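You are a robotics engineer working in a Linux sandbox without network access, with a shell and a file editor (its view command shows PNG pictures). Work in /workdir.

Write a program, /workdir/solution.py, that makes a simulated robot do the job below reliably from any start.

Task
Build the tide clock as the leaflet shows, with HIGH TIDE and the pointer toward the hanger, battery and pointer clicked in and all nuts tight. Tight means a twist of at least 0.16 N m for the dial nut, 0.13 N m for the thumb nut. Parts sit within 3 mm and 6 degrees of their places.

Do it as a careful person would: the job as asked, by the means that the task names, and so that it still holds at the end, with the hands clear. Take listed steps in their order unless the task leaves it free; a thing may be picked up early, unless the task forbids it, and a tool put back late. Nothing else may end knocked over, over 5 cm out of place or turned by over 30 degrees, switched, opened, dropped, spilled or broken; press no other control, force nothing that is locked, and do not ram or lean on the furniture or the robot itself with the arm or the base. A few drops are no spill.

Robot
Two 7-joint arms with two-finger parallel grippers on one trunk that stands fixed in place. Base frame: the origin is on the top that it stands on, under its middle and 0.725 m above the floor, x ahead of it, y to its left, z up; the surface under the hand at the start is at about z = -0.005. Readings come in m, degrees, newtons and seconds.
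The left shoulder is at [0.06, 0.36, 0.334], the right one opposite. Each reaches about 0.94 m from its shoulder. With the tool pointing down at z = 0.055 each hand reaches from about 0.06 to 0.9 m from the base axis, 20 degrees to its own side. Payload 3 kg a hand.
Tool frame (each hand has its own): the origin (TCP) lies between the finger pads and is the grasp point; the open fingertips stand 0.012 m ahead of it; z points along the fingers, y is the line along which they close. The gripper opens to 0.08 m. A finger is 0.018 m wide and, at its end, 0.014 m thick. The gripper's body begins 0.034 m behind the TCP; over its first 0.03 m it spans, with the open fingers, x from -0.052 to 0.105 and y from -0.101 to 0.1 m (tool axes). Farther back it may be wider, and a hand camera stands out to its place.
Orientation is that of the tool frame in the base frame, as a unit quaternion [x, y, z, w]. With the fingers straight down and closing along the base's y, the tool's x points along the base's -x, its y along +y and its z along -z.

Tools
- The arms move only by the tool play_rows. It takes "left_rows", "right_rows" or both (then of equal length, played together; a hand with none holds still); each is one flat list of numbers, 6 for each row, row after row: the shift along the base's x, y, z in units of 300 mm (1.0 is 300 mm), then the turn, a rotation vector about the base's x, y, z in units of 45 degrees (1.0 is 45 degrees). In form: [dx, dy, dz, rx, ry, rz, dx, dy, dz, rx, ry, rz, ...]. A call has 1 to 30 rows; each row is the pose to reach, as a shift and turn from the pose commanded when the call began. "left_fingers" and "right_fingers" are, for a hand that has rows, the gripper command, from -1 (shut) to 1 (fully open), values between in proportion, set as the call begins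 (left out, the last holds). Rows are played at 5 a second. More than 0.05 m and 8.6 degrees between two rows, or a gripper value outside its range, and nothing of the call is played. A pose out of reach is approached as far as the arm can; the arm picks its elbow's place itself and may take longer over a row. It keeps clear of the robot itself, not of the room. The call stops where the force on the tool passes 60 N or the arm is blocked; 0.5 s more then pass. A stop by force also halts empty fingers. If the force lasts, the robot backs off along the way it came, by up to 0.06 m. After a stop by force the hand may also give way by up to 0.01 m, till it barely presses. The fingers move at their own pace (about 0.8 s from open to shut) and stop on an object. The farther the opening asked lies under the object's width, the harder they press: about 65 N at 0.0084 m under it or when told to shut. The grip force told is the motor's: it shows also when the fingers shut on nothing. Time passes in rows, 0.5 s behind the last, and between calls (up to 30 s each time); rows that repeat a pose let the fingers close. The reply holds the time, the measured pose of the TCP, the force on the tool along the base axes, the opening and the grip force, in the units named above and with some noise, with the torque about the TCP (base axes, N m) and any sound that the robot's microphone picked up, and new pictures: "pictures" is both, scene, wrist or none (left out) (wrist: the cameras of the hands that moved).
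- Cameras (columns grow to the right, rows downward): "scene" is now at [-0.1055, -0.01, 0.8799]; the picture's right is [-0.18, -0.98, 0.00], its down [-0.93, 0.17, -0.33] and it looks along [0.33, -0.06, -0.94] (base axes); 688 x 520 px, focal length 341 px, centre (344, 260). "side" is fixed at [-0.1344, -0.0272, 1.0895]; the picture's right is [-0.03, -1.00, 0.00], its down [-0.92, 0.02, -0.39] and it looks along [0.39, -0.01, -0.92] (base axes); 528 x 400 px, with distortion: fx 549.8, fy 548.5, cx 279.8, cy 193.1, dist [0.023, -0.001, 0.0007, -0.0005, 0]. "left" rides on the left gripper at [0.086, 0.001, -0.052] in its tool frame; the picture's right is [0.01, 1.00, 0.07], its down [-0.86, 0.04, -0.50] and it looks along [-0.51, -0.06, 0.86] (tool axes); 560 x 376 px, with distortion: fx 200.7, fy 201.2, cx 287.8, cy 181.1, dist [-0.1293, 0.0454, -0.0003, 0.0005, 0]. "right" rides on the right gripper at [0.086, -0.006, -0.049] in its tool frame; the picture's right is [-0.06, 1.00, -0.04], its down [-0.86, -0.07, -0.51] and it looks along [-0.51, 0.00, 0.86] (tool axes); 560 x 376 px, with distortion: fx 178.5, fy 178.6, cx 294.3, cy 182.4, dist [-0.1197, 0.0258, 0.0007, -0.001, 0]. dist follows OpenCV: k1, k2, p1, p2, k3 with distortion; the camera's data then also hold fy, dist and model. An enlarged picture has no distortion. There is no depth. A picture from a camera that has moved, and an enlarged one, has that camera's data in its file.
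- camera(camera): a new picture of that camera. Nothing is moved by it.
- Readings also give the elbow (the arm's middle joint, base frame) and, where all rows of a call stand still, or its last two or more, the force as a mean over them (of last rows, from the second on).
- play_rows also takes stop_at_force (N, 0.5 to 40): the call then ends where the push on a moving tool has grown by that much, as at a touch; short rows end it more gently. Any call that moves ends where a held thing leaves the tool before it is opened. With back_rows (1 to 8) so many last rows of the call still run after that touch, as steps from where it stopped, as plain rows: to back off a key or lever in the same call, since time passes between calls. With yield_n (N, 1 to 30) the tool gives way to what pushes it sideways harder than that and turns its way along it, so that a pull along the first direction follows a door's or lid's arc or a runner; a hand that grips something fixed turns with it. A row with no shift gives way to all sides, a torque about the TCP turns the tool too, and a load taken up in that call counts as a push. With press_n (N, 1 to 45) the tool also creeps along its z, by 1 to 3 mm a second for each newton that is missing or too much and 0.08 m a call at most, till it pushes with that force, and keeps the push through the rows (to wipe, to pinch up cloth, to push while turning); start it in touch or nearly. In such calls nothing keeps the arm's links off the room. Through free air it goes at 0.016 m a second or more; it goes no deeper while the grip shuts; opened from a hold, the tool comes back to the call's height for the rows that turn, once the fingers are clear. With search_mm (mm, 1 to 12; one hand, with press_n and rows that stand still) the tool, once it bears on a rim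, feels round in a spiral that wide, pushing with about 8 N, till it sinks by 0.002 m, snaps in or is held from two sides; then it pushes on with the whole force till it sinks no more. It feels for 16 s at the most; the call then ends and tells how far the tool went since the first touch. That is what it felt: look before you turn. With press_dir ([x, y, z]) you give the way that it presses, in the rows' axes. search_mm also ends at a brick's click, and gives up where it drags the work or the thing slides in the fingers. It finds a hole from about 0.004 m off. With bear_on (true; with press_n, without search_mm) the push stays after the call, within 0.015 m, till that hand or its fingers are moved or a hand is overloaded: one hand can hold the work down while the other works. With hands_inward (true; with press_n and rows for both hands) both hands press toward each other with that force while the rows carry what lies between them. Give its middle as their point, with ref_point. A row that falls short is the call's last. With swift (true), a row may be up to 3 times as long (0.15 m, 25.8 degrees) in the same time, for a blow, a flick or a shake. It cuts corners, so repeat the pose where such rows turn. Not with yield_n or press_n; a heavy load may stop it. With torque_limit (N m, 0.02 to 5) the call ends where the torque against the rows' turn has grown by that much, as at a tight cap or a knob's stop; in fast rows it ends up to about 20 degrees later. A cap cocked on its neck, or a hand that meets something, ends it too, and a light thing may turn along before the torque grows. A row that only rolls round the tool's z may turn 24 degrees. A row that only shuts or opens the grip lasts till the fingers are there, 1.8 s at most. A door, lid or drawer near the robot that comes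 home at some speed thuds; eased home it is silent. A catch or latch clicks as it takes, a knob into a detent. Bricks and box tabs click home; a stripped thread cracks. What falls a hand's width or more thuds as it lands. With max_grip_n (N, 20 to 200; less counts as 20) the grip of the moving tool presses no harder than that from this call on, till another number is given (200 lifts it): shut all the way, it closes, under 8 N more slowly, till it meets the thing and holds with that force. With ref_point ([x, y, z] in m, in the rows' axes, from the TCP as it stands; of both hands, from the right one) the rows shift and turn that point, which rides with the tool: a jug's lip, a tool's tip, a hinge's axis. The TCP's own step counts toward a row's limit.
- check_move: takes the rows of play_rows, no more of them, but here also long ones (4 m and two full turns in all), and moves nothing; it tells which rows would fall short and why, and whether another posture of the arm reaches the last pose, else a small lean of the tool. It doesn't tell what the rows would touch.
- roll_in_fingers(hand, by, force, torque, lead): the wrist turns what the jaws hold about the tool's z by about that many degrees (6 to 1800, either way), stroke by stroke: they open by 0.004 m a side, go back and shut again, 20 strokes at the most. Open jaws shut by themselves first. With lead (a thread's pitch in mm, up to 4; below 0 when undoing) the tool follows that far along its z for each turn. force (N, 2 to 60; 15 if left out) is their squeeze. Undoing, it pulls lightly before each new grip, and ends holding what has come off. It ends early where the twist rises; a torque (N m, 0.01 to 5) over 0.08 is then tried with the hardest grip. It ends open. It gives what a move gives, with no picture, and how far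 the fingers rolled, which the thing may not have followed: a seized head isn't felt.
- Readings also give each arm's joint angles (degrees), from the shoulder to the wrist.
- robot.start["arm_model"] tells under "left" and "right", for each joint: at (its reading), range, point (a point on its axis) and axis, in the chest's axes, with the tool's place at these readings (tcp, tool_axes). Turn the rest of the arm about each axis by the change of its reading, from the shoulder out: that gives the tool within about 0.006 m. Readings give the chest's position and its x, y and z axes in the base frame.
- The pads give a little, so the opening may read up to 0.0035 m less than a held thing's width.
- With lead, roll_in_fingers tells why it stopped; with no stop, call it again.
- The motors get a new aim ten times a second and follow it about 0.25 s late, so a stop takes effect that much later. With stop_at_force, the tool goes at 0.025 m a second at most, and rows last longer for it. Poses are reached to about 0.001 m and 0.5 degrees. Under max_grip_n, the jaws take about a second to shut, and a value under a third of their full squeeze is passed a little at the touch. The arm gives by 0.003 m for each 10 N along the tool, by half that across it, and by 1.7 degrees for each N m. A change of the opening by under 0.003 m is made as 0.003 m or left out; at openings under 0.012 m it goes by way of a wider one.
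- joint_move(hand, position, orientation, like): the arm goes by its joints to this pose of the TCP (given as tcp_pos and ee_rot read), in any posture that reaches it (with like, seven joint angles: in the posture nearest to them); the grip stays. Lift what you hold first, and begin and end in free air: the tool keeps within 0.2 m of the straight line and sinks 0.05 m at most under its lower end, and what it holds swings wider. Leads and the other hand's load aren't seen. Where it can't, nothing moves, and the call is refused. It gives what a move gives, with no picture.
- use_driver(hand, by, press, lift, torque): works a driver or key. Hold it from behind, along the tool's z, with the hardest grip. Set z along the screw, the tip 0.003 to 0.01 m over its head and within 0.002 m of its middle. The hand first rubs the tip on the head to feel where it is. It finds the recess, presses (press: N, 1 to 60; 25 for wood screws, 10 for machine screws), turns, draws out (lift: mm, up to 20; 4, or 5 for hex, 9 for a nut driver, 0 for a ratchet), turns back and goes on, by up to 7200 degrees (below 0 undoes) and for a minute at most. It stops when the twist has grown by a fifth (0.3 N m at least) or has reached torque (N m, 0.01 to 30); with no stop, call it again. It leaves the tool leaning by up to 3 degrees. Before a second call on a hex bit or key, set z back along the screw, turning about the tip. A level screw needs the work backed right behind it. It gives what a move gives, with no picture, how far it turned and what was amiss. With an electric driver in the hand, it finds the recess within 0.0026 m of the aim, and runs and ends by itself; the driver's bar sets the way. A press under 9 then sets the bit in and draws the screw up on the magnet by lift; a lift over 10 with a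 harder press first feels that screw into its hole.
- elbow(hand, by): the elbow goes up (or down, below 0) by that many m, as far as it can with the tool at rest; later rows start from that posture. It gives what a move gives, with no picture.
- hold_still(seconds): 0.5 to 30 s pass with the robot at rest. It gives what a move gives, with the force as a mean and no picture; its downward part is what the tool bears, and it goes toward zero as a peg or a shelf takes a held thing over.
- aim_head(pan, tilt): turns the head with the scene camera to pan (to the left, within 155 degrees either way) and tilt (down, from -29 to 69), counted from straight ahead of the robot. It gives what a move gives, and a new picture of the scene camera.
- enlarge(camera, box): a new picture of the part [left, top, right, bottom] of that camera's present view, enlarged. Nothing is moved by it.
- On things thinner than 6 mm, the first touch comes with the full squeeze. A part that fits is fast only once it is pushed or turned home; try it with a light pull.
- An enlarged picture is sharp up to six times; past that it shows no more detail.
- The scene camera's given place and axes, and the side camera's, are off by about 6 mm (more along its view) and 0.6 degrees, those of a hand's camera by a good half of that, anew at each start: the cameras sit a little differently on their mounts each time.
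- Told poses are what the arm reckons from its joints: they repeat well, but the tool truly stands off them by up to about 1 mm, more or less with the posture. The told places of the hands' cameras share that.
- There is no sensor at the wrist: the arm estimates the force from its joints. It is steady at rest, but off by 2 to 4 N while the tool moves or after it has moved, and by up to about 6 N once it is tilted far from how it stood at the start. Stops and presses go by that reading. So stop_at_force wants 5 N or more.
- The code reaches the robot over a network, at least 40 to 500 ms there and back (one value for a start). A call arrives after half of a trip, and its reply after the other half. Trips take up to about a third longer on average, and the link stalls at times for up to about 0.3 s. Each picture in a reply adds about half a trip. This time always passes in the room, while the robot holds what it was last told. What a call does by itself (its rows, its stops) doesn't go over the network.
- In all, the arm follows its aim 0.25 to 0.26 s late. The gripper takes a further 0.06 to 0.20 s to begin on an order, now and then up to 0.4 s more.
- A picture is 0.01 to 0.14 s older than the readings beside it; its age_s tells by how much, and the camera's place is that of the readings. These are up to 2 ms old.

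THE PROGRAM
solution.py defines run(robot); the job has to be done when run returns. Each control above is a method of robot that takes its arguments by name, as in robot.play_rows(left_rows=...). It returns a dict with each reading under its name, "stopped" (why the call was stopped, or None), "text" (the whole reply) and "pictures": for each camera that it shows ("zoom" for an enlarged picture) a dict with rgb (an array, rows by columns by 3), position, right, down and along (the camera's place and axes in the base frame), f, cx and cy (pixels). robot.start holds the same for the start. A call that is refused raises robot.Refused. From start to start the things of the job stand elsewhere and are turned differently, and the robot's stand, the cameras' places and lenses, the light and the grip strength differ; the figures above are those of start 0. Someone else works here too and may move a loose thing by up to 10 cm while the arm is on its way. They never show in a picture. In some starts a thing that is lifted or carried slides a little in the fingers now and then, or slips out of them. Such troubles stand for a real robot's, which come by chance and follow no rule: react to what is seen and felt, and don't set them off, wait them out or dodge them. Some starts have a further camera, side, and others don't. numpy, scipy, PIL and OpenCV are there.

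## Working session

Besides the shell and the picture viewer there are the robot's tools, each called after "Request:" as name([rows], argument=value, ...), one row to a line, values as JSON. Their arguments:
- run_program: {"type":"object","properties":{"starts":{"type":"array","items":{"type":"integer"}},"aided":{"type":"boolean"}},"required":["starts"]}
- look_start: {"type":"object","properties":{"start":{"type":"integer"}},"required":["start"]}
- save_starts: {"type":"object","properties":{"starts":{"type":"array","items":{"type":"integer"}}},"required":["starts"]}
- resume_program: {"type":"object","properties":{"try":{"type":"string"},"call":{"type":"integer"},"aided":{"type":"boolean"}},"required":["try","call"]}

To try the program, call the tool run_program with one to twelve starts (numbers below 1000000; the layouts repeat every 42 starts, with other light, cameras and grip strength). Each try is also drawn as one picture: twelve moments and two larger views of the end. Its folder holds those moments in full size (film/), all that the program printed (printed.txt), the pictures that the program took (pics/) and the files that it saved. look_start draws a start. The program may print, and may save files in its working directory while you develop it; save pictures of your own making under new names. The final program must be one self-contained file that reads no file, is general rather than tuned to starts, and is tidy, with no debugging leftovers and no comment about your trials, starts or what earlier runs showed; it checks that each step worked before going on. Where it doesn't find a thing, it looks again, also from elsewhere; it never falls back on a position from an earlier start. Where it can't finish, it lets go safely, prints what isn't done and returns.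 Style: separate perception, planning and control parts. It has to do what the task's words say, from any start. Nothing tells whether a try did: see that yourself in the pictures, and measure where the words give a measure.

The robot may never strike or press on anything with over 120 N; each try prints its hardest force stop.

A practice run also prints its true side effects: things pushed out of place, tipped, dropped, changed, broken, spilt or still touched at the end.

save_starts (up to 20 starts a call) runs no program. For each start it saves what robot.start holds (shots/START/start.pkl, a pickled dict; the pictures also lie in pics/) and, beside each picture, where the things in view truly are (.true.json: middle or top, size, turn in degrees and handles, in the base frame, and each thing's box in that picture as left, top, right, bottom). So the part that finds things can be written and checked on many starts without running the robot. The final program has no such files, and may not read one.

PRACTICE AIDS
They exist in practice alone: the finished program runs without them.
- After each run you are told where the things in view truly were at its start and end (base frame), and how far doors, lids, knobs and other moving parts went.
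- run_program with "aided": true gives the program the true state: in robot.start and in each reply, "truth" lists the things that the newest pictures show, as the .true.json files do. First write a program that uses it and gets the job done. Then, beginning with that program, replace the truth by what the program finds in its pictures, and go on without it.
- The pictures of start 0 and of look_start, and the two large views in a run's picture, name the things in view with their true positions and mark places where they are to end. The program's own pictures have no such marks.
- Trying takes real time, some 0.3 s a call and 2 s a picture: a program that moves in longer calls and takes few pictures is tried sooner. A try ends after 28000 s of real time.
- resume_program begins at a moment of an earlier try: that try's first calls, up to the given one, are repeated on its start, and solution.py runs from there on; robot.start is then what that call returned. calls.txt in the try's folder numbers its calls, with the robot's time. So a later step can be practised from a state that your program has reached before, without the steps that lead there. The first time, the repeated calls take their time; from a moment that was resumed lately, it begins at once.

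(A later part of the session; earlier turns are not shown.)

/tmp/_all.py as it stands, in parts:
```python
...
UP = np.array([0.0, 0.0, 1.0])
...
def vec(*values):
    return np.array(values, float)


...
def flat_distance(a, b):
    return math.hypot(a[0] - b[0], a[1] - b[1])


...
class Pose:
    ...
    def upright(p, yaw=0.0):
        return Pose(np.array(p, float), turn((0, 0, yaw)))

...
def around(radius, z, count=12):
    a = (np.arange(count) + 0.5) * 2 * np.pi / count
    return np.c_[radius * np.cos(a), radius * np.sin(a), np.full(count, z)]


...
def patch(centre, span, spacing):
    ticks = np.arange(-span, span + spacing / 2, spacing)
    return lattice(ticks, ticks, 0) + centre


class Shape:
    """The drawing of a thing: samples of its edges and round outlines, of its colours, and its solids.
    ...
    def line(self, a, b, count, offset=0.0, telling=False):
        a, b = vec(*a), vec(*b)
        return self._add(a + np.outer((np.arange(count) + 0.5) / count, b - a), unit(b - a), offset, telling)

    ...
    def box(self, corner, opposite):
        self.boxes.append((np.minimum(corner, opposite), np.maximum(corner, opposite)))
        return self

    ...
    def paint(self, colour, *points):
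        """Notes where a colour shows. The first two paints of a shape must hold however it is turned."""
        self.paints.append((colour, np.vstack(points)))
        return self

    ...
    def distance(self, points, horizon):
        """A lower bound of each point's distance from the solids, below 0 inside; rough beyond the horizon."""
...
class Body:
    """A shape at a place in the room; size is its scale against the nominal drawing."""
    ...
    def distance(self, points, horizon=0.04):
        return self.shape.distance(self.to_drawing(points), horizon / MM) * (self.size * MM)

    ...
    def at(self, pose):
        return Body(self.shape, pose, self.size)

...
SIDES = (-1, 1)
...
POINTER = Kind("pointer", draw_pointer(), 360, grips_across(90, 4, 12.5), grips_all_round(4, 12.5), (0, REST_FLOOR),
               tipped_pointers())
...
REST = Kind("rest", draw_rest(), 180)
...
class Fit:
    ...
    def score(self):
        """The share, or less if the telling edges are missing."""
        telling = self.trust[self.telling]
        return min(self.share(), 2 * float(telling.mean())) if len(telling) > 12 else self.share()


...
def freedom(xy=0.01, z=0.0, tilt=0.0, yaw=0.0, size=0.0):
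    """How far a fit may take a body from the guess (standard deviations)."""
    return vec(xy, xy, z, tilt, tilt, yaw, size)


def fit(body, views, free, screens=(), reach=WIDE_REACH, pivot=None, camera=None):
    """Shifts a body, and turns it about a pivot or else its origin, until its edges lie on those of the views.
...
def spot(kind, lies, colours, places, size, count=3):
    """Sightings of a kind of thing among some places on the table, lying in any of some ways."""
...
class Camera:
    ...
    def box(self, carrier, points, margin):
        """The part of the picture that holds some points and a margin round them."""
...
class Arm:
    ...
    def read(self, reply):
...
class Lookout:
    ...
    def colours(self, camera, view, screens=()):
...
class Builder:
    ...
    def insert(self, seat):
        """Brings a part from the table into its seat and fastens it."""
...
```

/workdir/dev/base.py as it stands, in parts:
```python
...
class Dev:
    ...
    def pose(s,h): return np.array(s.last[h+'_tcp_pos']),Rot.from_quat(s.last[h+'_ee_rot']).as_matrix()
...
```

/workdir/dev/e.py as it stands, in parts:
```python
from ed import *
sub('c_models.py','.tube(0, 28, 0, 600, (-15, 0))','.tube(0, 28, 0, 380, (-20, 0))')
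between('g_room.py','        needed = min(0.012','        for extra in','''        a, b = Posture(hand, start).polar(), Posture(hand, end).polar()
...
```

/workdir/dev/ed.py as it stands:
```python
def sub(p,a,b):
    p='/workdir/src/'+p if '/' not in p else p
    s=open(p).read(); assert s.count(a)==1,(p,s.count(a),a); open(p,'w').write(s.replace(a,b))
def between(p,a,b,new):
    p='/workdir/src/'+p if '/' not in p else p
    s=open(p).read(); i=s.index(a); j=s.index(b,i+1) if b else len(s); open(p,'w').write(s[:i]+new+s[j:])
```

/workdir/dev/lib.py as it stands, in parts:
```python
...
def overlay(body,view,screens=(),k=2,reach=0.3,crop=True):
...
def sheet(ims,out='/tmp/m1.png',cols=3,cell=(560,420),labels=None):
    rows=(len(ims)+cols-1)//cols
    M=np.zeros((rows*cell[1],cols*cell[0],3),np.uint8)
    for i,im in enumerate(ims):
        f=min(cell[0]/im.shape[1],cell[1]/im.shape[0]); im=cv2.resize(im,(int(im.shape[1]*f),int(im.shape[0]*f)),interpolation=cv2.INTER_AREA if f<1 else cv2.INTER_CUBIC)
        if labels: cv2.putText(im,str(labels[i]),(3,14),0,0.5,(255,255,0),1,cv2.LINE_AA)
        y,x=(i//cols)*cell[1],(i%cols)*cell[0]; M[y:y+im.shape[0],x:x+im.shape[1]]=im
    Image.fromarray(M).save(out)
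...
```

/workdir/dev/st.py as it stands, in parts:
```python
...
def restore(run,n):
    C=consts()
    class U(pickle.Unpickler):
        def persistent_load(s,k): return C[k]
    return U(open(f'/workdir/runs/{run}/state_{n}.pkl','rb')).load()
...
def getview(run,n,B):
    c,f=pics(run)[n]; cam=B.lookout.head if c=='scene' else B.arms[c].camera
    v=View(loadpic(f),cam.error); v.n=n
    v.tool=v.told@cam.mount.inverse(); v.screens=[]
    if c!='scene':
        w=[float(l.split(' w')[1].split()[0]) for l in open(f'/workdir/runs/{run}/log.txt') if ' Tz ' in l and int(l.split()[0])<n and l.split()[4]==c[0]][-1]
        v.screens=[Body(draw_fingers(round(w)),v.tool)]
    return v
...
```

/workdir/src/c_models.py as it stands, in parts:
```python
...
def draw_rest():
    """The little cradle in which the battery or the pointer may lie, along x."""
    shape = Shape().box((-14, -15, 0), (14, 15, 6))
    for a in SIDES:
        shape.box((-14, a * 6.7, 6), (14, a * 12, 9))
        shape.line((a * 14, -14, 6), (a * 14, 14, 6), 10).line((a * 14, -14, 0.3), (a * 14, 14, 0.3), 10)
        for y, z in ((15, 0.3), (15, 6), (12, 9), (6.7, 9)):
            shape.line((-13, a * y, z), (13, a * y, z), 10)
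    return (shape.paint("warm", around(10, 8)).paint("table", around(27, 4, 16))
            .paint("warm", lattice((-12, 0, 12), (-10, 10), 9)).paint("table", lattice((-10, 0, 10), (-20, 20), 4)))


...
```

```bash
cd /workdir && for d in runs/044_* runs/048_*; do echo $d $(grep -m1 "seen rest" $d/log.txt | cut -c10-70) '|' $(grep -m1 "seen pointer" $d/log.txt | cut -c17-70) '|' $(grep -m1 "seen battery" $d/log.txt | cut -c17-70); done; cat src/e_spot.py
```

```text
runs/044_start56 seen rest [236.4 293.5 -5.0] yaw91.3 sc0.78 | pointer [223.6 -257.7 -5.0] yaw-53.3 sc0.87 ERR[-10.7 | battery [237.7 296.4 -5.0] yaw-88.2 sc0.83 ERR[-9.3 1.
runs/044_start58 | pointer [289.9 -424.1 -5.0] yaw150.7 sc0.85 ERR[-3.6 - | battery [149.8 138.2 -5.0] yaw-70.6 sc0.78 ERR[-0.2 -5
runs/044_start59 seen rest [190.1 173.7 -5.0] yaw102.1 sc0.69 | pointer [357.5 -139.5 -5.0] yaw-93.2 sc0.88 ERR[-3.7 - | battery [191.0 176.0 -5.0] yaw-77.1 sc0.84 ERR[-5.0 -6
runs/044_start60 seen rest [196.8 273.6 -5.0] yaw102.9 sc0.77 | pointer [136.3 251.8 -5.0] yaw156.7 sc0.88 ERR[3.8 13. | battery [198.5 -218.8 -5.0] yaw-69.4 sc0.78 ERR[7.5 6.
runs/044_start61 seen rest [68.8 104.2 -5.0] yaw127.3 sc0.76 | pointer [371.8 -384.3 -5.0] yaw-10.5 sc0.87 ERR[-8.4 1 | battery [65.6 108.0 -5.0] yaw-53.3 sc0.92 ERR[-9.4 15.
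runs/044_start62 | pointer [216.1 -106.3 -5.0] yaw36.6 sc0.89 ERR[-4.3 1. | battery [265.0 242.5 -5.0] yaw-86.4 sc0.86 ERR[-2.0 0.
runs/044_start65 seen rest [270.8 55.2 -5.0] yaw88.7 sc0.75 | pointer [157.3 -259.5 1.0] yaw-123.8 sc0.90 ERR[-14.4 | battery [189.0 43.8 -5.0] yaw-118.8 sc0.80 ERR[-10.0 -
runs/044_start66 seen rest [309.1 228.8 -5.0] yaw76.1 sc0.79 | pointer [301.5 -238.1 -5.0] yaw102.4 sc0.90 ERR[-14.9 | battery [292.8 262.1 -5.0] yaw-94.4 sc0.77 ERR[-14.2 5
runs/048_start109 | pointer [243.9 242.2 1.3] yaw169.1 sc0.85 ERR[-7.5 -7. | battery [250.4 -166.3 -5.0] yaw142.2 sc0.83 ERR[-1.6 -
runs/048_start69 seen rest [356.3 451.3 -5.0] yaw80.8 sc0.77 | pointer [359.3 465.5 0.6] yaw164.2 sc0.90 ERR[-2.4 11. | battery [315.7 -164.6 -5.0] yaw-101.7 sc0.82 ERR[2.7 1
runs/048_start70 seen rest [224.1 225.6 -5.0] yaw96.2 sc0.84 | pointer [223.5 225.5 0.8] yaw-0.9 sc0.90 ERR[-6.5 -3.0 | battery [147.2 -245.9 -5.0] yaw-131.4 sc0.86 ERR[-7.8
runs/048_start72 seen rest [283.2 159.9 -5.0] yaw87.4 sc0.64 | pointer [288.1 -438.9 1.4] yaw154.3 sc0.88 ERR[8.8 2.9 | battery [165.3 141.7 -5.0] yaw-63.1 sc0.82 ERR[4.3 0.7
runs/048_start73 seen rest [260.9 184.5 -5.0] yaw78.9 sc0.68 | pointer [221.5 77.6 -5.0] yaw9.8 sc0.88 ERR[-24.5 9.5 | battery [354.6 -219.2 -5.0] yaw136.7 sc0.86 ERR[-28.4
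runs/048_start75 seen rest [245.7 220.4 -5.0] yaw97.1 sc0.81 | pointer [245.6 231.7 0.6] yaw-170.6 sc0.85 ERR[0.1 10. | battery [375.5 -136.8 -5.0] yaw-113.9 sc0.83 ERR[0.5 1
runs/048_start76 seen rest [169.0 192.7 -5.0] yaw104.2 sc0.73 | pointer [227.5 -255.8 -5.0] yaw-146.8 sc0.88 ERR[17.8 | battery [195.3 125.3 -5.0] yaw-112.9 sc0.85 ERR[13.3 2
runs/048_start91 seen rest [354.9 350.7 -5.0] yaw81.0 sc0.63 | pointer [179.7 -202.6 -5.0] yaw-29.2 sc0.85 ERR[2.5 -0 | battery [359.4 279.9 -5.0] yaw-95.9 sc0.77 ERR[5.4 -3.
# ======================================================================================
# Perception: finding things by their colours
# ======================================================================================

def tones(rgb):
    """Redness, blueness and brightness, as logarithms so that light and colour cast only add to them."""
    log = np.log(rgb + 8.0)
    return np.stack([log[..., 0] - log[..., 1], log[..., 2] - log[..., 1], log.mean(axis=-1)], axis=-1)


def tint_gap(samples, tone):
    return np.linalg.norm((samples - tone)[..., :2], axis=-1)


def main_tone(samples, seed=None):
    """The commonest tone among samples, or the commonest near a seed."""
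    tone = np.median(samples, axis=0) if seed is None else seed
    for reach in (0.15, 0.08, 0.05) if seed is None else (0.08, 0.05):
        near = tint_gap(samples, tone) < reach
        if near.mean() > 0.08:
            tone = np.median(samples[near], axis=0)
    return tone


@dataclass
class Table:
    """The table top, with x pointing at the wall behind it."""
    pose: Pose
    depth: float
    width: float

    def covers(self, points, margin=0.0):
        local = np.abs(self.pose.local(points))
        return (local[..., 0] < self.depth / 2 - margin) & (local[..., 1] < self.width / 2 - margin)

    def places(self, spacing):
        xs, ys = (np.arange(-side / 2, side / 2, spacing) for side in (self.depth, self.width))
        return self.pose.apply(lattice(xs, ys, 0))


def find_table(view, level):
    """The rectangle of the even colour that lies before the robot."""
    xs, ys = np.arange(-0.45, 1.15, 0.005), np.arange(-1.0, 1.0, 0.005)
    plane = lattice(xs, ys, level).reshape(len(xs), len(ys), 3)
    pixels = view.project(plane)
    seen = tones(cv2.GaussianBlur(view.sample(pixels), (0, 0), 0.8))
    middle = (np.abs(plane[..., 0] - 0.3) < 0.2) & (np.abs(plane[..., 1]) < 0.3)
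    tone = main_tone(seen[middle])
    outlines = []
    for tolerance in (0.085, 0.06, 0.04):
        mask = (tint_gap(seen, tone) < tolerance) & (np.abs(seen[..., 2] - tone[2]) < 0.7) & view.shows(pixels)
        mask = cv2.morphologyEx(mask.astype(np.uint8), cv2.MORPH_OPEN, np.ones((3, 3)))
        labels = cv2.connectedComponents(mask, connectivity=4)[1]
        top = (np.bincount(labels[middle], minlength=labels.max() + 1) > 50)[labels] & (labels > 0)
        centre, sides, angle = cv2.minAreaRect(plane[top][:, :2].astype(np.float32))
        depth, width = sides if abs(wrap(angle, 180)) < 45 else sides[::-1]
        yaw = wrap(angle, 90)
        if depth > width:
            depth, width, yaw = width, depth, wrap(yaw + 90, 180)
        outlines.append(Table(Pose.upright((*centre, level), yaw), depth, width))
    return min(outlines, key=lambda table: math.dist((table.depth, table.width), TABLE_SIZE))


def rising(value, edge, width):
    return np.clip((value - edge) / width + 0.5, 0, 1)


def backdrop(seen, tone):
    """The table's tone all over a picture, following slow changes of the light."""
    small = seen[::4, ::4] - tone.astype(np.float32)
    bare = ((tint_gap(small, 0) < 0.08) & (np.abs(small[..., 2]) < 0.7)).astype(np.float32)
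    local = cv2.GaussianBlur(small * bare[..., None], (0, 0), 12) / (cv2.GaussianBlur(bare, (0, 0), 12)[..., None] + 0.03)
    return cv2.resize(local, seen.shape[1::-1]) + tone.astype(np.float32)


def silhouette(view, body):
    """The pixels that a body covers."""
    mask = np.zeros(view.rgb.shape[:2], np.uint8)
    for chunk in body.shape.chunks:
        corners = body.to_room(chunk)
        if view.pose.local(corners)[:, 2].min() > 0.01:
            cv2.fillConvexPoly(mask, cv2.convexHull(view.project(corners).round().astype(np.int32)), 1)
    return mask


def bare_plates(view, seen):
    """The pixels that show the plates under the arms, which count as table."""
    places = lattice(np.arange(0, 0.16, 0.004), np.arange(-0.5, 0.5, 0.004), 0)
    places = places[(PLATES.distance(places - UP * 0.007) < -0.004) & view.sees(places, [TRUNK])]
    if len(places) < 20:
        return np.zeros(seen.shape[:2], bool)
    samples = tones(view.sample(view.project(places)))
    tone = np.median(samples[samples[:, 2] <= np.median(samples[:, 2])], axis=0)
    spread = int(0.024 * view.pixels_per_metre(places).mean())
    near = cv2.dilate(silhouette(view, PLATES), np.ones((spread, spread), np.uint8)) > 0
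    return near & (tint_gap(seen, tone) < 0.12) & (seen[..., 2] < tone[2] + 0.35)


class Colours:
    """How far each pixel of a view is of each named colour, judged against the table's tone."""

    def __init__(self, view, tone, screens):
        self.view = view
        seen = tones(view.smooth)
        red, blue, light = np.moveaxis(seen - backdrop(seen, tone), -1, 0) * ~bare_plates(view, seen)
        black = rising(-light, 0.95, 0.3)
        glare = rising(view.smooth[..., :2].min(axis=-1), 232, 20) * rising(light, 0.25, 0.2)
        thing = np.max([rising(np.hypot(red, blue), 0.09, 0.08), black, glare], axis=0)
        grey = thing * rising(blue, 0.03, 0.1) * rising(-red, -0.38, 0.1) * rising(red, -0.22, 0.1)
        pale = thing * rising(light, 0.2, 0.2) * rising(blue, -0.03, 0.1) * rising(-red, -0.36, 0.1)
        self.maps = {
            "table": 1 - thing, "warm": rising(red, 0.27, 0.12), "pale": pale,
            "brass": np.maximum(rising(red, 0.1, 0.1) * rising(-blue, 0.12, 0.15) * rising(light, -0.6, 0.4), glare),
            "blue": rising(-red, 0.1, 0.12) * rising(blue, 0.18, 0.12),
            "dark": np.maximum(grey * rising(-light, -0.4, 0.5), black), "bright": rising(light, 0.3, 0.6),
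            "cream": pale * rising(red - blue, -0.07, 0.12), "sky": pale * rising(blue - red, 0.07, 0.12),
            "steel": np.maximum(grey * rising(light, -0.3, 0.3), glare),
        }
        self.hidden = np.pad(np.zeros(red[2:, 2:].shape, np.uint8), 1, constant_values=1)
        self.screens = []
        for body in (*view.screens, *screens):
            self.hide(body)

    def hide(self, body):
        """Leaves out the pixels that a known body covers."""
        if body not in self.view.screens:
            self.screens.append(body)
        self.hidden |= silhouette(self.view, body)

    def match(self, paints, places, yaw, size):
        """How well the paints of a shape agree with the picture at each place, from 0 to 1."""
        rows, columns = self.view.rgb.shape[:2]
        product, in_sight = 1.0, 0.0
        for colour, points in paints:
            pixels = self.view.project(places[:, None] + points @ turn((0, 0, yaw)).T * (size * MM))
            pixels = np.clip(pixels + 0.5, 0, (columns - 1, rows - 1)).astype(int)
            index = pixels[..., 1] * columns + pixels[..., 0]
            share, clear = self.maps[colour.removeprefix("not ")].ravel()[index], self.hidden.ravel()[index] == 0
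            share = 1 - share if colour.startswith("not ") else share
            product = product * (((share * clear).sum(axis=1) + 0.01) / (clear.sum(axis=1) + 0.03) * 0.98 + 0.02)
            in_sight = in_sight + clear.mean(axis=1) / len(paints)
        return product ** (1 / len(paints)) * rising(in_sight, 0.45, 0.5)

    def peaks(self, shape, places, size, count):
        """The places where a shape may lie, whichever way it is turned."""
        places = places[self.match(shape.paints[:1], places, 0, size) > 0.35]
        scores = self.match(shape.paints[:2], places, 0, size)
        for _ in range(count):
            if not len(places) or scores.max() < 0.45:
                return
            near = np.linalg.norm(places - places[scores.argmax()], axis=1) < np.clip(shape.radius * MM, 0.016, 0.03)
            yield places[near & (scores > 0.95 * scores.max())].mean(axis=0)
            scores[near] = 0


def confirm(kind, colours, rough, turns):
    """A sighting of a thing, made exact by its edges, from a rough guess at its body."""
    view = colours.view
    body = search(rough, view, 4 * MM, turns, colours.screens, cells=6)
    found = fit(body, [view], freedom(yaw=5 * (len(turns) > 1)), colours.screens, SIGHT_REACH)
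    agreement = colours.match(body.shape.paints, found.body.pose.p[None], found.body.pose.yaw, body.size)[0]
    return Thing(kind, found.body, agreement * math.sqrt(found.score()))


def guesses(lie, colours, place, size):
    """Bodies near a place that agree with the colours, each with the turns that its edges still have to choose among."""
    shape, places = lie.shape, patch(place, 9.6 * MM, 1.6 * MM)
    yaws, turns = np.arange(0, max(lie.symmetry, 1), 3), range(-6, 7, 3)
    if len(shape.paints) == 2:
        yaws, turns = yaws[:1], yaws[::3]
    scores = np.array([colours.match(shape.paints, places, yaw, size) for yaw in yaws])
    top = scores.max()
    while scores.max() >= 0.75 * top:
        best_yaw = yaws[scores.max(axis=1).argmax()]
        aside = wrap(yaws - best_yaw, lie.symmetry or 360)
        turned, placed = np.nonzero((scores >= 0.97 * scores.max()) & (np.abs(aside) < 20)[:, None])
        scores[np.abs(aside) < 70] = -1
        rough = Body(shape, Pose.upright(places[placed].mean(axis=0), best_yaw + aside[turned].mean()), size)
        for height in lie.heights:
            yield colours.view.slide(rough, place[2] + height * size * MM), turns


def spot(kind, lies, colours, places, size, count=3):
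    """Sightings of a kind of thing among some places on the table, lying in any of some ways."""
    places, seen = places[colours.view.shows(colours.view.project(places))], []
    for place in colours.peaks(kind.shape, places, size, count):
        options = [guess for lie in lies for guess in guesses(lie, colours, place, size)]
        seen.append(surest((confirm(kind, colours, *guess) for guess in options), 0))
    return seen


def surest(things, least=0.5):
    return max((thing for thing in things if thing.score >= least), key=lambda thing: thing.score, default=None)


def triangulate(thing, level, from_above, from_aside, screens):
    """The body of a thing that was found in one view, made exact with a second one; None if that shows it gone."""
    heights = [thing.body.pose.p[2]] if thing.perched else level + vec(*thing.lie.heights) * thing.body.size * MM
    bodies = [from_above.slide(thing.body, z) for z in heights]
    body = best_fit(bodies, [from_above, from_aside], freedom(z=1 * MM, yaw=3 * bool(thing.lie.symmetry)), screens).body
    check = fit(body, [from_aside], freedom(xy=0.2 * MM), screens, reach=(0.4,))
    return body if check.score() > 0.35 or len(check.trust) < 25 else None


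def slides(body, tool):
    """Bodies as which a held one may hang after it has slid or swung between the fingers."""
    across, closing = tool.R.T[:2]
    for drop, angle in itertools.product((0, 3, 6), (0, -3, 3, -7, 7, -11, 11)):
        yield body.swung(angle, tool.p, closing).shifted(-UP * drop * MM)
    for axis, angle in itertools.product((across, UP), (-2.5, 2.5, -5, 5, -8, 8)):
        yield body.swung(angle, tool.p, axis)


def fit_camera(sightings, views, level, doubt):
    """Fits a body that stands at a level, give or take doubt, together with the error of the camera that saw it.

    The sightings are the body as it seemed to stand in the first views. Gives None if a view disagrees.
    """
    rows = [np.c_[np.eye(3), -view.told.R] for view, _ in zip(views, sightings)] + [np.diag([0, 0, 3, 0.3, 0.3, 0.2])]
    goals = [body.pose.p for body in sightings] + [vec(0, 0, 3 * level, 0, 0, 0)]
    x, y, _, *shift = np.linalg.lstsq(np.vstack(rows), np.concatenate(goals), rcond=None)[0]
    body = sightings[0].at(Pose(vec(x, y, level), sightings[0].pose.R))
    found = fit(body, views, freedom(z=doubt, yaw=3, size=0.02), reach=(5, 3, 2, 1.2, 0.7, 0.4),
                camera=(np.r_[shift, 0, 0, 0], vec(0.004, 0.004, 0.006, 0.4, 0.4, 0.4)))
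    worst = min(fit(found.body, [view], freedom(xy=0.2 * MM), reach=(0.6,)).score() for view in views)
    return found if worst > 0.45 else None


def find_leaflet(colours, table):
    """The leaflet, which stands near the middle of the table's far edge."""
    places = table.pose.apply(lattice(table.depth / 2 - np.arange(0.05, 0.24, 0.008), np.arange(-0.3, 0.3, 0.008), 0))
    trials = [(colours.match(LEAFLET.paints, places, yaw, size), yaw, size)
              for yaw in table.pose.yaw - 90 + np.arange(-12, 13, 2) for size in (0.92, 0.96, 1.0, 1.04, 1.08)]
    scores, yaw, size = max(trials, key=lambda trial: trial[0].max())
    rough = Body(LEAFLET, Pose.upright(places[scores.argmax()], yaw), size)
    return fit(rough, [colours.view], freedom(yaw=3, size=0.03), reach=(8, 5, 3)).body
```

```bash
cd /workdir && cat dev/st.py | head -70; sed -n 110,130p dev/hooks.py; ls runs/048_start109/state_*; cat dev/x_perch.py | head -50
```

```text
from lib import *
def consts():
    G=globals(); C={'robot':None}
    for k,o in G.items():
        if isinstance(o,type): C[k]=o
    for k in (CASE,*KINDS): C['kind '+k.name]=k; C['shape '+k.name]=k.shape
    for k in KINDS:
        for i,l in enumerate(k.tipped): C['lie%d '%i+k.name]=l.shape
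    for s in SEATS: C['seat '+s.name]=s
    return C
def restore(run,n):
    C=consts()
    class U(pickle.Unpickler):
        def persistent_load(s,k): return C[k]
    return U(open(f'/workdir/runs/{run}/state_{n}.pkl','rb')).load()
def pics(run):
    """my call number -> (camera, file)"""
    ns=[(int(l.split()[0]),l.split()[-1]) for l in open(f'/workdir/runs/{run}/log.txt') if '. enlarge' in l]
    fs=sorted(glob.glob(f'/workdir/runs/{run}/pics/*zoom.png'),key=lambda f:int(os.path.basename(f).split('_')[0]))
    assert len(ns)==len(fs),(len(ns),len(fs))
    return {n:(c,f) for (n,c),f in zip(ns,fs)}
def getview(run,n,B):
    c,f=pics(run)[n]; cam=B.lookout.head if c=='scene' else B.arms[c].camera
    v=View(loadpic(f),cam.error); v.n=n
    v.tool=v.told@cam.mount.inverse(); v.screens=[]
    if c!='scene':
        w=[float(l.split(' w')[1].split()[0]) for l in open(f'/workdir/runs/{run}/log.txt') if ' Tz ' in l and int(l.split()[0])<n and l.split()[4]==c[0]][-1]
        v.screens=[Body(draw_fingers(round(w)),v.tool)]
    return v
def truths(run,n,s):
    T=pickle.load(open(f'/workdir/runs/{run}/truth.pkl','rb'))[n]
    return [truebody(t,s) for t in T if t['name'] in NAMES]
    for n in('find_again','gather'): hook(G['Lookout'],n,'')
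    for n in('survey','search_table','calibrate','study'): hook(G['Lookout'],n,'step')
    for n in('fit_part','choose','take','set_down','bring_over','lower_into','press_in','push_home','straighten','free_hands'):
        if hasattr(G['Builder'],n): hook(G['Builder'],n,'step')
    for n in('run','run_down','tighten'): hook(G['Screwing'],n,'step')
    try: main(proxy)
    except Exception: L(traceback.format_exc()); P(traceback.format_exc()[-250:])
    L('END real%.0f'%(time.time()-t0)); pickle.dump(TR,open('truth.pkl','wb'))
runs/048_start109/state_15.pkl
runs/048_start109/state_153.pkl
runs/048_start109/state_188.pkl
runs/048_start109/state_376.pkl
runs/048_start109/state_414.pkl
runs/048_start109/state_454.pkl
runs/048_start109/state_491.pkl
runs/048_start109/state_531.pkl
runs/048_start109/state_568.pkl
runs/048_start109/state_608.pkl
runs/048_start109/state_645.pkl
runs/048_start109/state_69.pkl
TRIES_PER_STEP=4
_drops={}; _rng=[None]; DROP=DROPSET
def _lower(self,arm,seat,_b=Builder.lower_into):
    if _rng[0] is None: _rng[0]=np.random.default_rng(int(abs(self.room.clock.body.pose.p[1])*1e6))
    rng=_rng[0]
    if _drops.get(seat,0)<DROP.get(seat.name,0):
        _drops[seat]=_drops.get(seat,0)+1
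        for _ in range(30):
            r=rng.uniform(3,{DIAL:100,RING:110,MOVEMENT:60,BATTERY:30}.get(seat.kind,50))*MM
            off=r*heading(rng.uniform(0,360))
            if seat.kind is THUMB_NUT: off+=(self.room.clock.body.pose.p-arm.aim.p)*(1,1,0)
            pose=arm.aim.nudged(np.r_[off,0,0,rng.uniform(-25,25)])
            if effort(self.room,arm.hand,[pose],arm.bulk)<2 and arm.travel(pose): break
        arm.set_fingers(self.move.width+0.012); arm.load=None; self.tried.clear(); raise Setback('dropped %s %.0f'%(seat.name,r*1e3))
    return _b(self,arm,seat)
Builder.lower_into=_lower
def _attempt(self,step):
    n=0; again=False
    while n<TRIES_PER_STEP:
        try:
            if again: self.free_hands(); self.lookout.survey()
            step(); return True
        except (Setback,self.robot.Refused) as e:
            print(f'Setback: {e}'[:90]); again=True; n+='dropped' not in str(e)
    return False
Builder.attempt=_attempt
def _sp(kind,colours,aside,ground,likely,place,span,_f=spot_perched):
    import pickle,time; t0=time.time(); t=_f(kind,colours,aside,ground,likely,place,span)
    pk=lambda v:dict(rgb=v.rgb,p=v.pose.p,R=v.pose.R,f=v.focal,c=v.centre,fing=[(b.pose.p,b.pose.R) for b in v.screens])
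    tr=[x for x in TR[max(TR)] if kind.name in x['name'] and ('nut' in x['name'])==('nut' in kind.name)]
    pickle.dump(dict(kind=kind.name,views=[pk(colours.view),pk(aside)],maps=colours.maps,hidden=colours.hidden,ground=ground.heights,likely=(likely.pose.p,likely.pose.R,likely.size),place=place,span=span,truth=tr),open('perch_%d.pkl'%N[0],'wb'))
    print('perch',kind.name,'span%.0f sc%.2f tilt%.0f'%(span*1e3,t.score,t.body.pose.tilt),err(t.body),'%.0fs'%(time.time()-t0)); return t
spot_perched=_sp
SEATS_DONE=STOPAT; Lookout.search_table=lambda s,k:None
def run(robot):
    B=Builder(robot)
    if B.attempt(B.begin):
        for seat in SEATS:
            if seat.name in SKIPSET: continue
            if not B.attempt(lambda:B.fit_part(seat)): print('FAILED',seat.name); B.attempt(B.free_hands); B.tried.clear()
            if seat.name==SEATS_DONE: break
    print('ok')
```

```bash
cd /workdir/dev && cat lib.py | head -30; cat > t31.py <<'E'
from st import *
r='048_start109'; B,_=restore(r,414); room=B.room; L=B.lookout
ptr=[t for t in room.loose if t.kind is POINTER][0]
ims=[]
for n in (411,412,413,387,421):
    v=getview(r,n,B); cam=L.head if n in(410,411,412,413) else B.arms['right'].camera
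    c=L.colours(cam,v,[room.clock.body,ptr.body])
    places=patch(ptr.body.pose.p,0.05,0.003)
    seen=spot(REST,[REST],c,places,room.size,3)
    print(n,[(np.round(t.body.pose.p*1e3,1),round(t.body.pose.yaw),round(t.score,2)) for t in seen])
    seen=spot(REST,[REST],c,room.table.places(0.003),room.size,3)
    print(' all',[(np.round(t.body.pose.p*1e3,1),round(t.body.pose.yaw),round(t.score,2)) for t in seen])
    ims+= [v.rgb,np.dstack([c.maps['warm'],c.maps['table'],c.hidden]).__mul__(255).astype(np.uint8)]
sheet(ims[2:],cols=4,cell=(400,300))
E
python t31.py
```

```text
import glob,json,sys,os
_src=''.join(open(f).read() for f in sorted(glob.glob('/workdir/src/*.py')))
open('/tmp/_all.py','w').write(_src)
exec(compile(_src,'/tmp/_all.py','exec'))
from PIL import Image
np.set_printoptions(precision=4,suppress=True,linewidth=160)
def loadpic(f):
    p=json.load(open(f.replace('.png','.json'))); p['rgb']=np.array(Image.open(f).convert('RGB')); return p
def LV(run,n,err=np.zeros(6)):
    return View(loadpic(glob.glob(f'/workdir/runs/{run:03d}_*/pics/{n:03d}_zoom.png')[0]),err)
def overlay(body,view,screens=(),k=2,reach=0.3,crop=True):
    im=cv2.resize(view.rgb,None,fx=k,fy=k,interpolation=cv2.INTER_CUBIC)
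    P=[]
    for b in (body if isinstance(body,list) else [body]):
        t=Trace(b,view,screens)
        if not len(t.index): continue
        o,w=t.nearest_edges(reach*MM)
        for p,q in zip(t.pixels,w):
            c=((p+0.5)*k-0.5); P.append(c)
            cv2.circle(im,(int(c[0]*16),int(c[1]*16)),20,(0,255,0) if q>0.4 else (255,0,255),-1,cv2.LINE_AA,4)
    if crop and P:
        P=np.array(P);a=np.maximum(P.min(0)-30,0).astype(int);b=(P.max(0)+30).astype(int)
        im=im[a[1]:b[1],a[0]:b[0]]
    return im
def sheet(ims,out='/tmp/m1.png',cols=3,cell=(560,420),labels=None):
    rows=(len(ims)+cols-1)//cols
    M=np.zeros((rows*cell[1],cols*cell[0],3),np.uint8)
    for i,im in enumerate(ims):
        f=min(cell[0]/im.shape[1],cell[1]/im.shape[0]); im=cv2.resize(im,(int(im.shape[1]*f),int(im.shape[0]*f)),interpolation=cv2.INTER_AREA if f<1 else cv2.INTER_CUBIC)
        if labels: cv2.putText(im,str(labels[i]),(3,14),0,0.5,(255,255,0),1,cv2.LINE_AA)
411 []
 all [(array([ 457.7, -291.3,   -5.8]), 6, np.float64(0.5)), (array([ 452.9, -149.1,   -5.8]), -4, np.float64(0.48)), (array([ 429.1, -294.5,   -5.8]), 165, np.float64(0.39))]
412 [(array([272.1, 259.9,  -5.8]), 93, np.float64(0.42))]
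 all [(array([272.1, 259.8,  -5.8]), 93, np.float64(0.42)), (array([-80.6, 211.2,  -5.8]), 120, np.float64(0.24))]
413 []
 all [(array([ 400.4, -268. ,   -5.8]), 136, np.float64(0.38)), (array([ 429.6, -294.3,   -5.8]), 164, np.float64(0.38)), (array([ 469. , -155.5,   -5.8]), 170, np.float64(0.41))]
387 [(array([273.6, 261.6,  -5.8]), 93, np.float64(0.42))]
 all [(array([273.6, 261.6,  -5.8]), 93, np.float64(0.42))]
421 [(array([268.6, 258.7,  -5.8]), 27, np.float64(0.25))]
 all [(array([269. , 260. ,  -5.8]), 19, np.float64(0.25))]
```

View /tmp/m1.png

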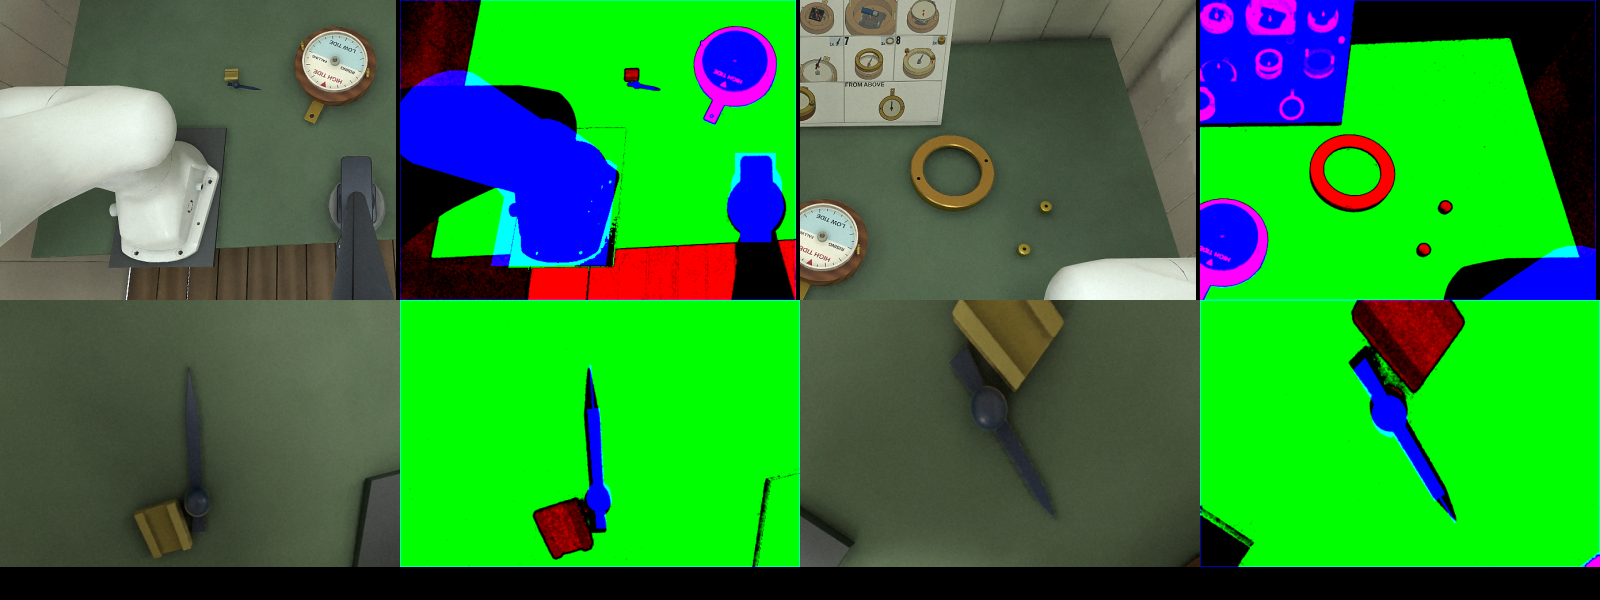

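```bash
cd /workdir/dev && cat > t32.py <<'E'
from st import *
import re
runs=sorted(os.path.basename(d) for p in sys.argv[1:] for d in glob.glob(f'/workdir/runs/{p}_*'))
ims=[];labs=[]
for r in runs:
    try:
        n0=min(int(f.split('_')[-1][:-4]) for f in glob.glob(f'/workdir/runs/{r}/state_*.pkl'))
        B,_=restore(r,n0)
    except Exception as e: print(r,'skip',e); continue
    room=B.room; L=B.lookout
    old=[t for t in room.loose if t.kind is REST]
    room.loose=[t for t in room.loose if t.kind is not REST]
    seen=[]
    for n in range(n0-3,n0+1):
        v=getview(r,n,B); c=L.colours(L.head,v,[t.body for t in room.things])
        places=room.table.places(0.003); places = places[room.leaflet.distance(places + UP * 0.002) > 0.01]
        seen+=[(t,v) for t in spot(REST,[REST],c,places,room.size,3)]
    seen.sort(key=lambda s:-s[0].score); t,v=seen[0]
    nxt=next((s.score for s,_ in seen if flat_distance(s.body.pose.p,t.body.pose.p)>0.02),0)
    print(r,'old',[(np.round(o.body.pose.p[:2]*1e3),round(float(o.score),2)) for o in old],'new',np.round(t.body.pose.p[:2]*1e3),round(t.body.pose.yaw),'%.2f next %.2f'%(t.score,nxt))
    ims.append(overlay(t.body,v,k=3)); labs.append(r[2:])
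sheet(ims,cols=8,cell=(180,180),labels=labs)
E
cd .. && python - <<'E'
import sys; sys.path.insert(0,'dev')
from ed import sub
sub('c_models.py','''shape.paint("warm", around(10, 8)).paint("table", around(27, 4, 16))
            .paint("warm", lattice''','''shape.paint("brass", around(10, 8)).paint("table", around(27, 4, 16))
            .paint("brass", lattice''')
E
cd dev; python t32.py 044 048
```

```text
Traceback (most recent call last):
  File "/workdir/dev/t32.py", line 18, in <module>
    seen.sort(key=lambda s:-s[0].score); t,v=seen[0]
                                             ~~~~^^^
IndexError: list index out of range
```

View /tmp/m1.png

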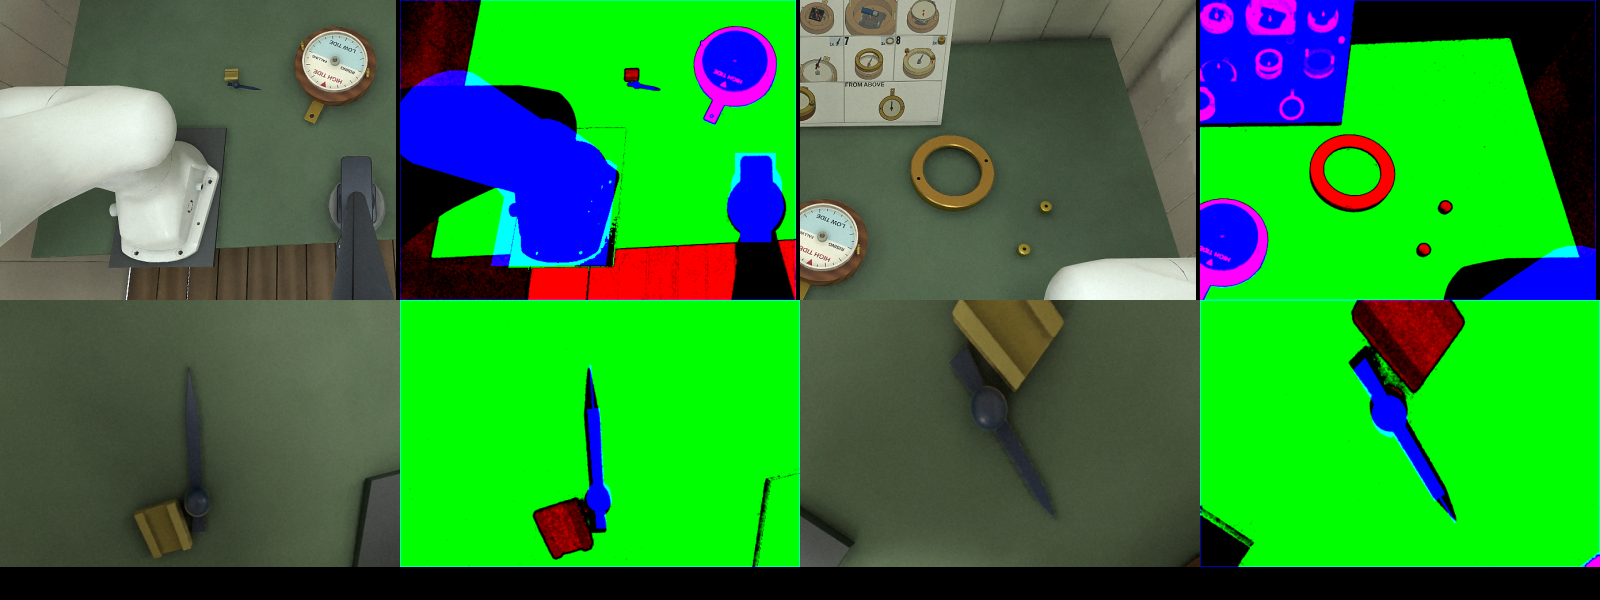

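```bash
cd /workdir/dev && python - <<'E'
s=open('t32.py').read()
s=s.replace("    seen.sort(","    if not seen: print(r,'none'); continue\n    seen.sort(")
s=s.replace("ims=[];labs=[]","ims=[];labs=[]\nCOL=os.environ.get('COL','brass'); REST.shape.paints[:]=[(COL if c!='table' else c,p) for c,p in REST.shape.paints]")
s=s.replace("        places=room","        c.maps['both']=np.maximum(c.maps['warm'],c.maps['brass'])\n        places=room")
open('t32.py','w').write(s)
E
COL=brass python t32.py 044 048; COL=both python t32.py 044 048
```

```text
044_start56 none
044_start58 old [] new [212. 205.] 104 0.63 next 0.00
044_start59 old [(array([190., 174.]), 0.69)] new [ 275. -191.] -2 0.18 next 0.00
044_start60 old [(array([197., 274.]), 0.77)] new [197. 274.] 103 0.79 next 0.13
044_start61 none
044_start62 old [] new [261. 240.] 94 0.79 next 0.28
044_start65 old [(array([271.,  55.]), 0.75)] new [271.  55.] 89 0.79 next 0.00
044_start66 old [(array([309., 229.]), 0.79)] new [222. 483.] 79 0.26 next 0.25
048_start109 old [] new [269. 256.] 94 0.72 next 0.14
048_start69 old [(array([356., 451.]), 0.77)] new [390.  -3.] 11 0.19 next 0.00
048_start70 old [(array([224., 226.]), 0.84)] new [224. 226.] 96 0.84 next 0.24
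048_start72 old [(array([283., 160.]), 0.64)] new [ 238. -447.] 103 0.18 next 0.17
048_start73 old [(array([261., 185.]), 0.68)] new [261. 185.] 79 0.40 next 0.12
048_start75 none
048_start76 old [(array([169., 193.]), 0.73)] new [169. 193.] 104 0.49 next 0.23
048_start91 old [(array([355., 351.]), 0.63)] new [244. 504.] 85 0.18 next 0.18
044_start56 old [(array([236., 293.]), 0.78)] new [236. 293.] 91 0.78 next 0.24
044_start58 old [] new [212. 205.] 104 0.63 next 0.00
044_start59 old [(array([190., 174.]), 0.69)] new [190. 174.] 102 0.69 next 0.31
044_start60 old [(array([197., 274.]), 0.77)] new [197. 274.] 103 0.79 next 0.13
044_start61 old [(array([ 69., 104.]), 0.76)] new [ 69. 104.] 127 0.76 next 0.00
044_start62 old [] new [261. 240.] 93 0.79 next 0.28
044_start65 old [(array([271.,  55.]), 0.75)] new [271.  55.] 89 0.79 next 0.27
044_start66 old [(array([309., 229.]), 0.79)] new [309. 229.] 76 0.79 next 0.26
048_start109 old [] new [269. 256.] 94 0.72 next 0.14
048_start69 old [(array([356., 451.]), 0.77)] new [356. 451.] 81 0.77 next 0.19
048_start70 old [(array([224., 226.]), 0.84)] new [224. 226.] 97 0.85 next 0.40
048_start72 old [(array([283., 160.]), 0.64)] new [283. 160.] 87 0.64 next 0.18
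048_start73 old [(array([261., 185.]), 0.68)] new [261. 185.] 79 0.68 next 0.18
048_start75 old [(array([246., 220.]), 0.81)] new [246. 220.] 97 0.81 next 0.00
048_start76 old [(array([169., 193.]), 0.73)] new [169. 193.] 104 0.73 next 0.22
048_start91 old [(array([355., 351.]), 0.63)] new [355. 351.] 81 0.63 next 0.18
```

View /tmp/m1.png

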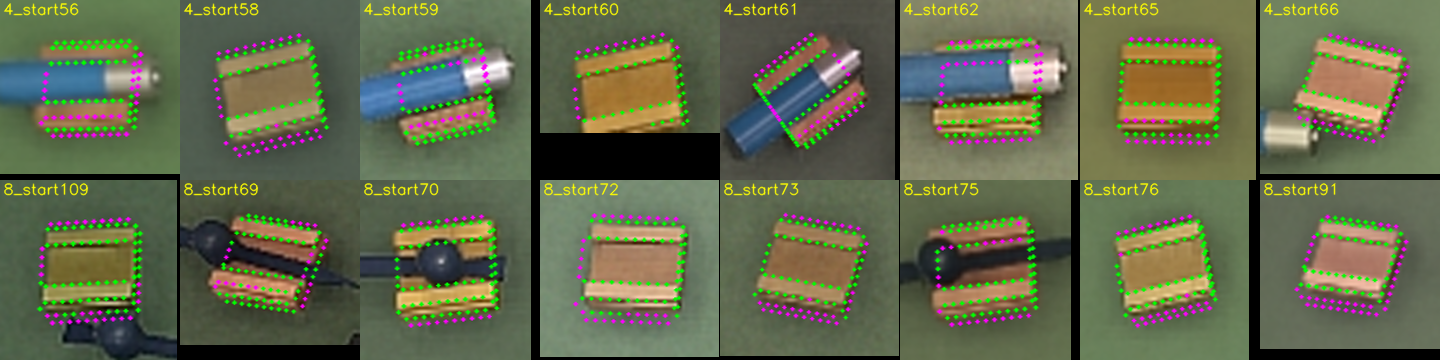

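```bash
cd /workdir/dev && cat > t33.py <<'E'
from st import *
r='048_start109'; B,_=restore(r,414); room=B.room; L=B.lookout; print(room.size)
ptr=[t for t in room.loose if t.kind is POINTER][0]; pb=ptr.body.at(Pose.upright(vec(.2512,.2491,room.level),168.6))
V=[getview(r,n,B) for n in (387,393,421,425,431)]
def draw(l,w,i,b,h):
    shape = Shape().box((-l, -w, 0), (l, w, b))
    for a in SIDES:
        shape.box((-l, a * i, b), (l, a * w, h))
        shape.line((a * l, 1-i, b), (a * l, i-1, b), 8).line((a * l, 1-w, 0.3), (a * l, w-1, 0.3), 10).line((a*l,i+1,h),(a*l,w-1,h),3).line((a*l,-i-1,h),(a*l,1-w,h),3)
        for y, z in ((w, 0.3), (w, h), (i, h)):
            shape.line((1-l, a * y, z), (l-1, a * y, z), 10)
    return shape
def sc(p,pose):
    F=fit(Body(draw(*p),pose,room.size),V,freedom(yaw=3),[pb],reach=(1.5,0.8,0.4)); return F.score(),F
p=np.array([13,12,6.7,6,9.]); pose=Pose.upright(vec(.2725,.2612,room.level),94)
best,F=sc(p,pose)
for step in (1,.5,.25):
  for it in range(2):
    for k in range(5):
        for d in(-step,step):
            q=p.copy();q[k]+=d;s,G=sc(q,F.body.pose)
            if s>best:best,p,F=s,q,G
print(p,best,F.body.pose.p,F.body.pose.yaw)
sheet([overlay(F.body,v,[pb]) for v in V],cols=5,cell=(300,260))
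E
python t33.py
```

```text
1.0553780503117798
[13.25 11.5   6.45  5.    8.25] 0.7505594725713001 [ 0.2742  0.2604 -0.0058] 92.3075887050157
```

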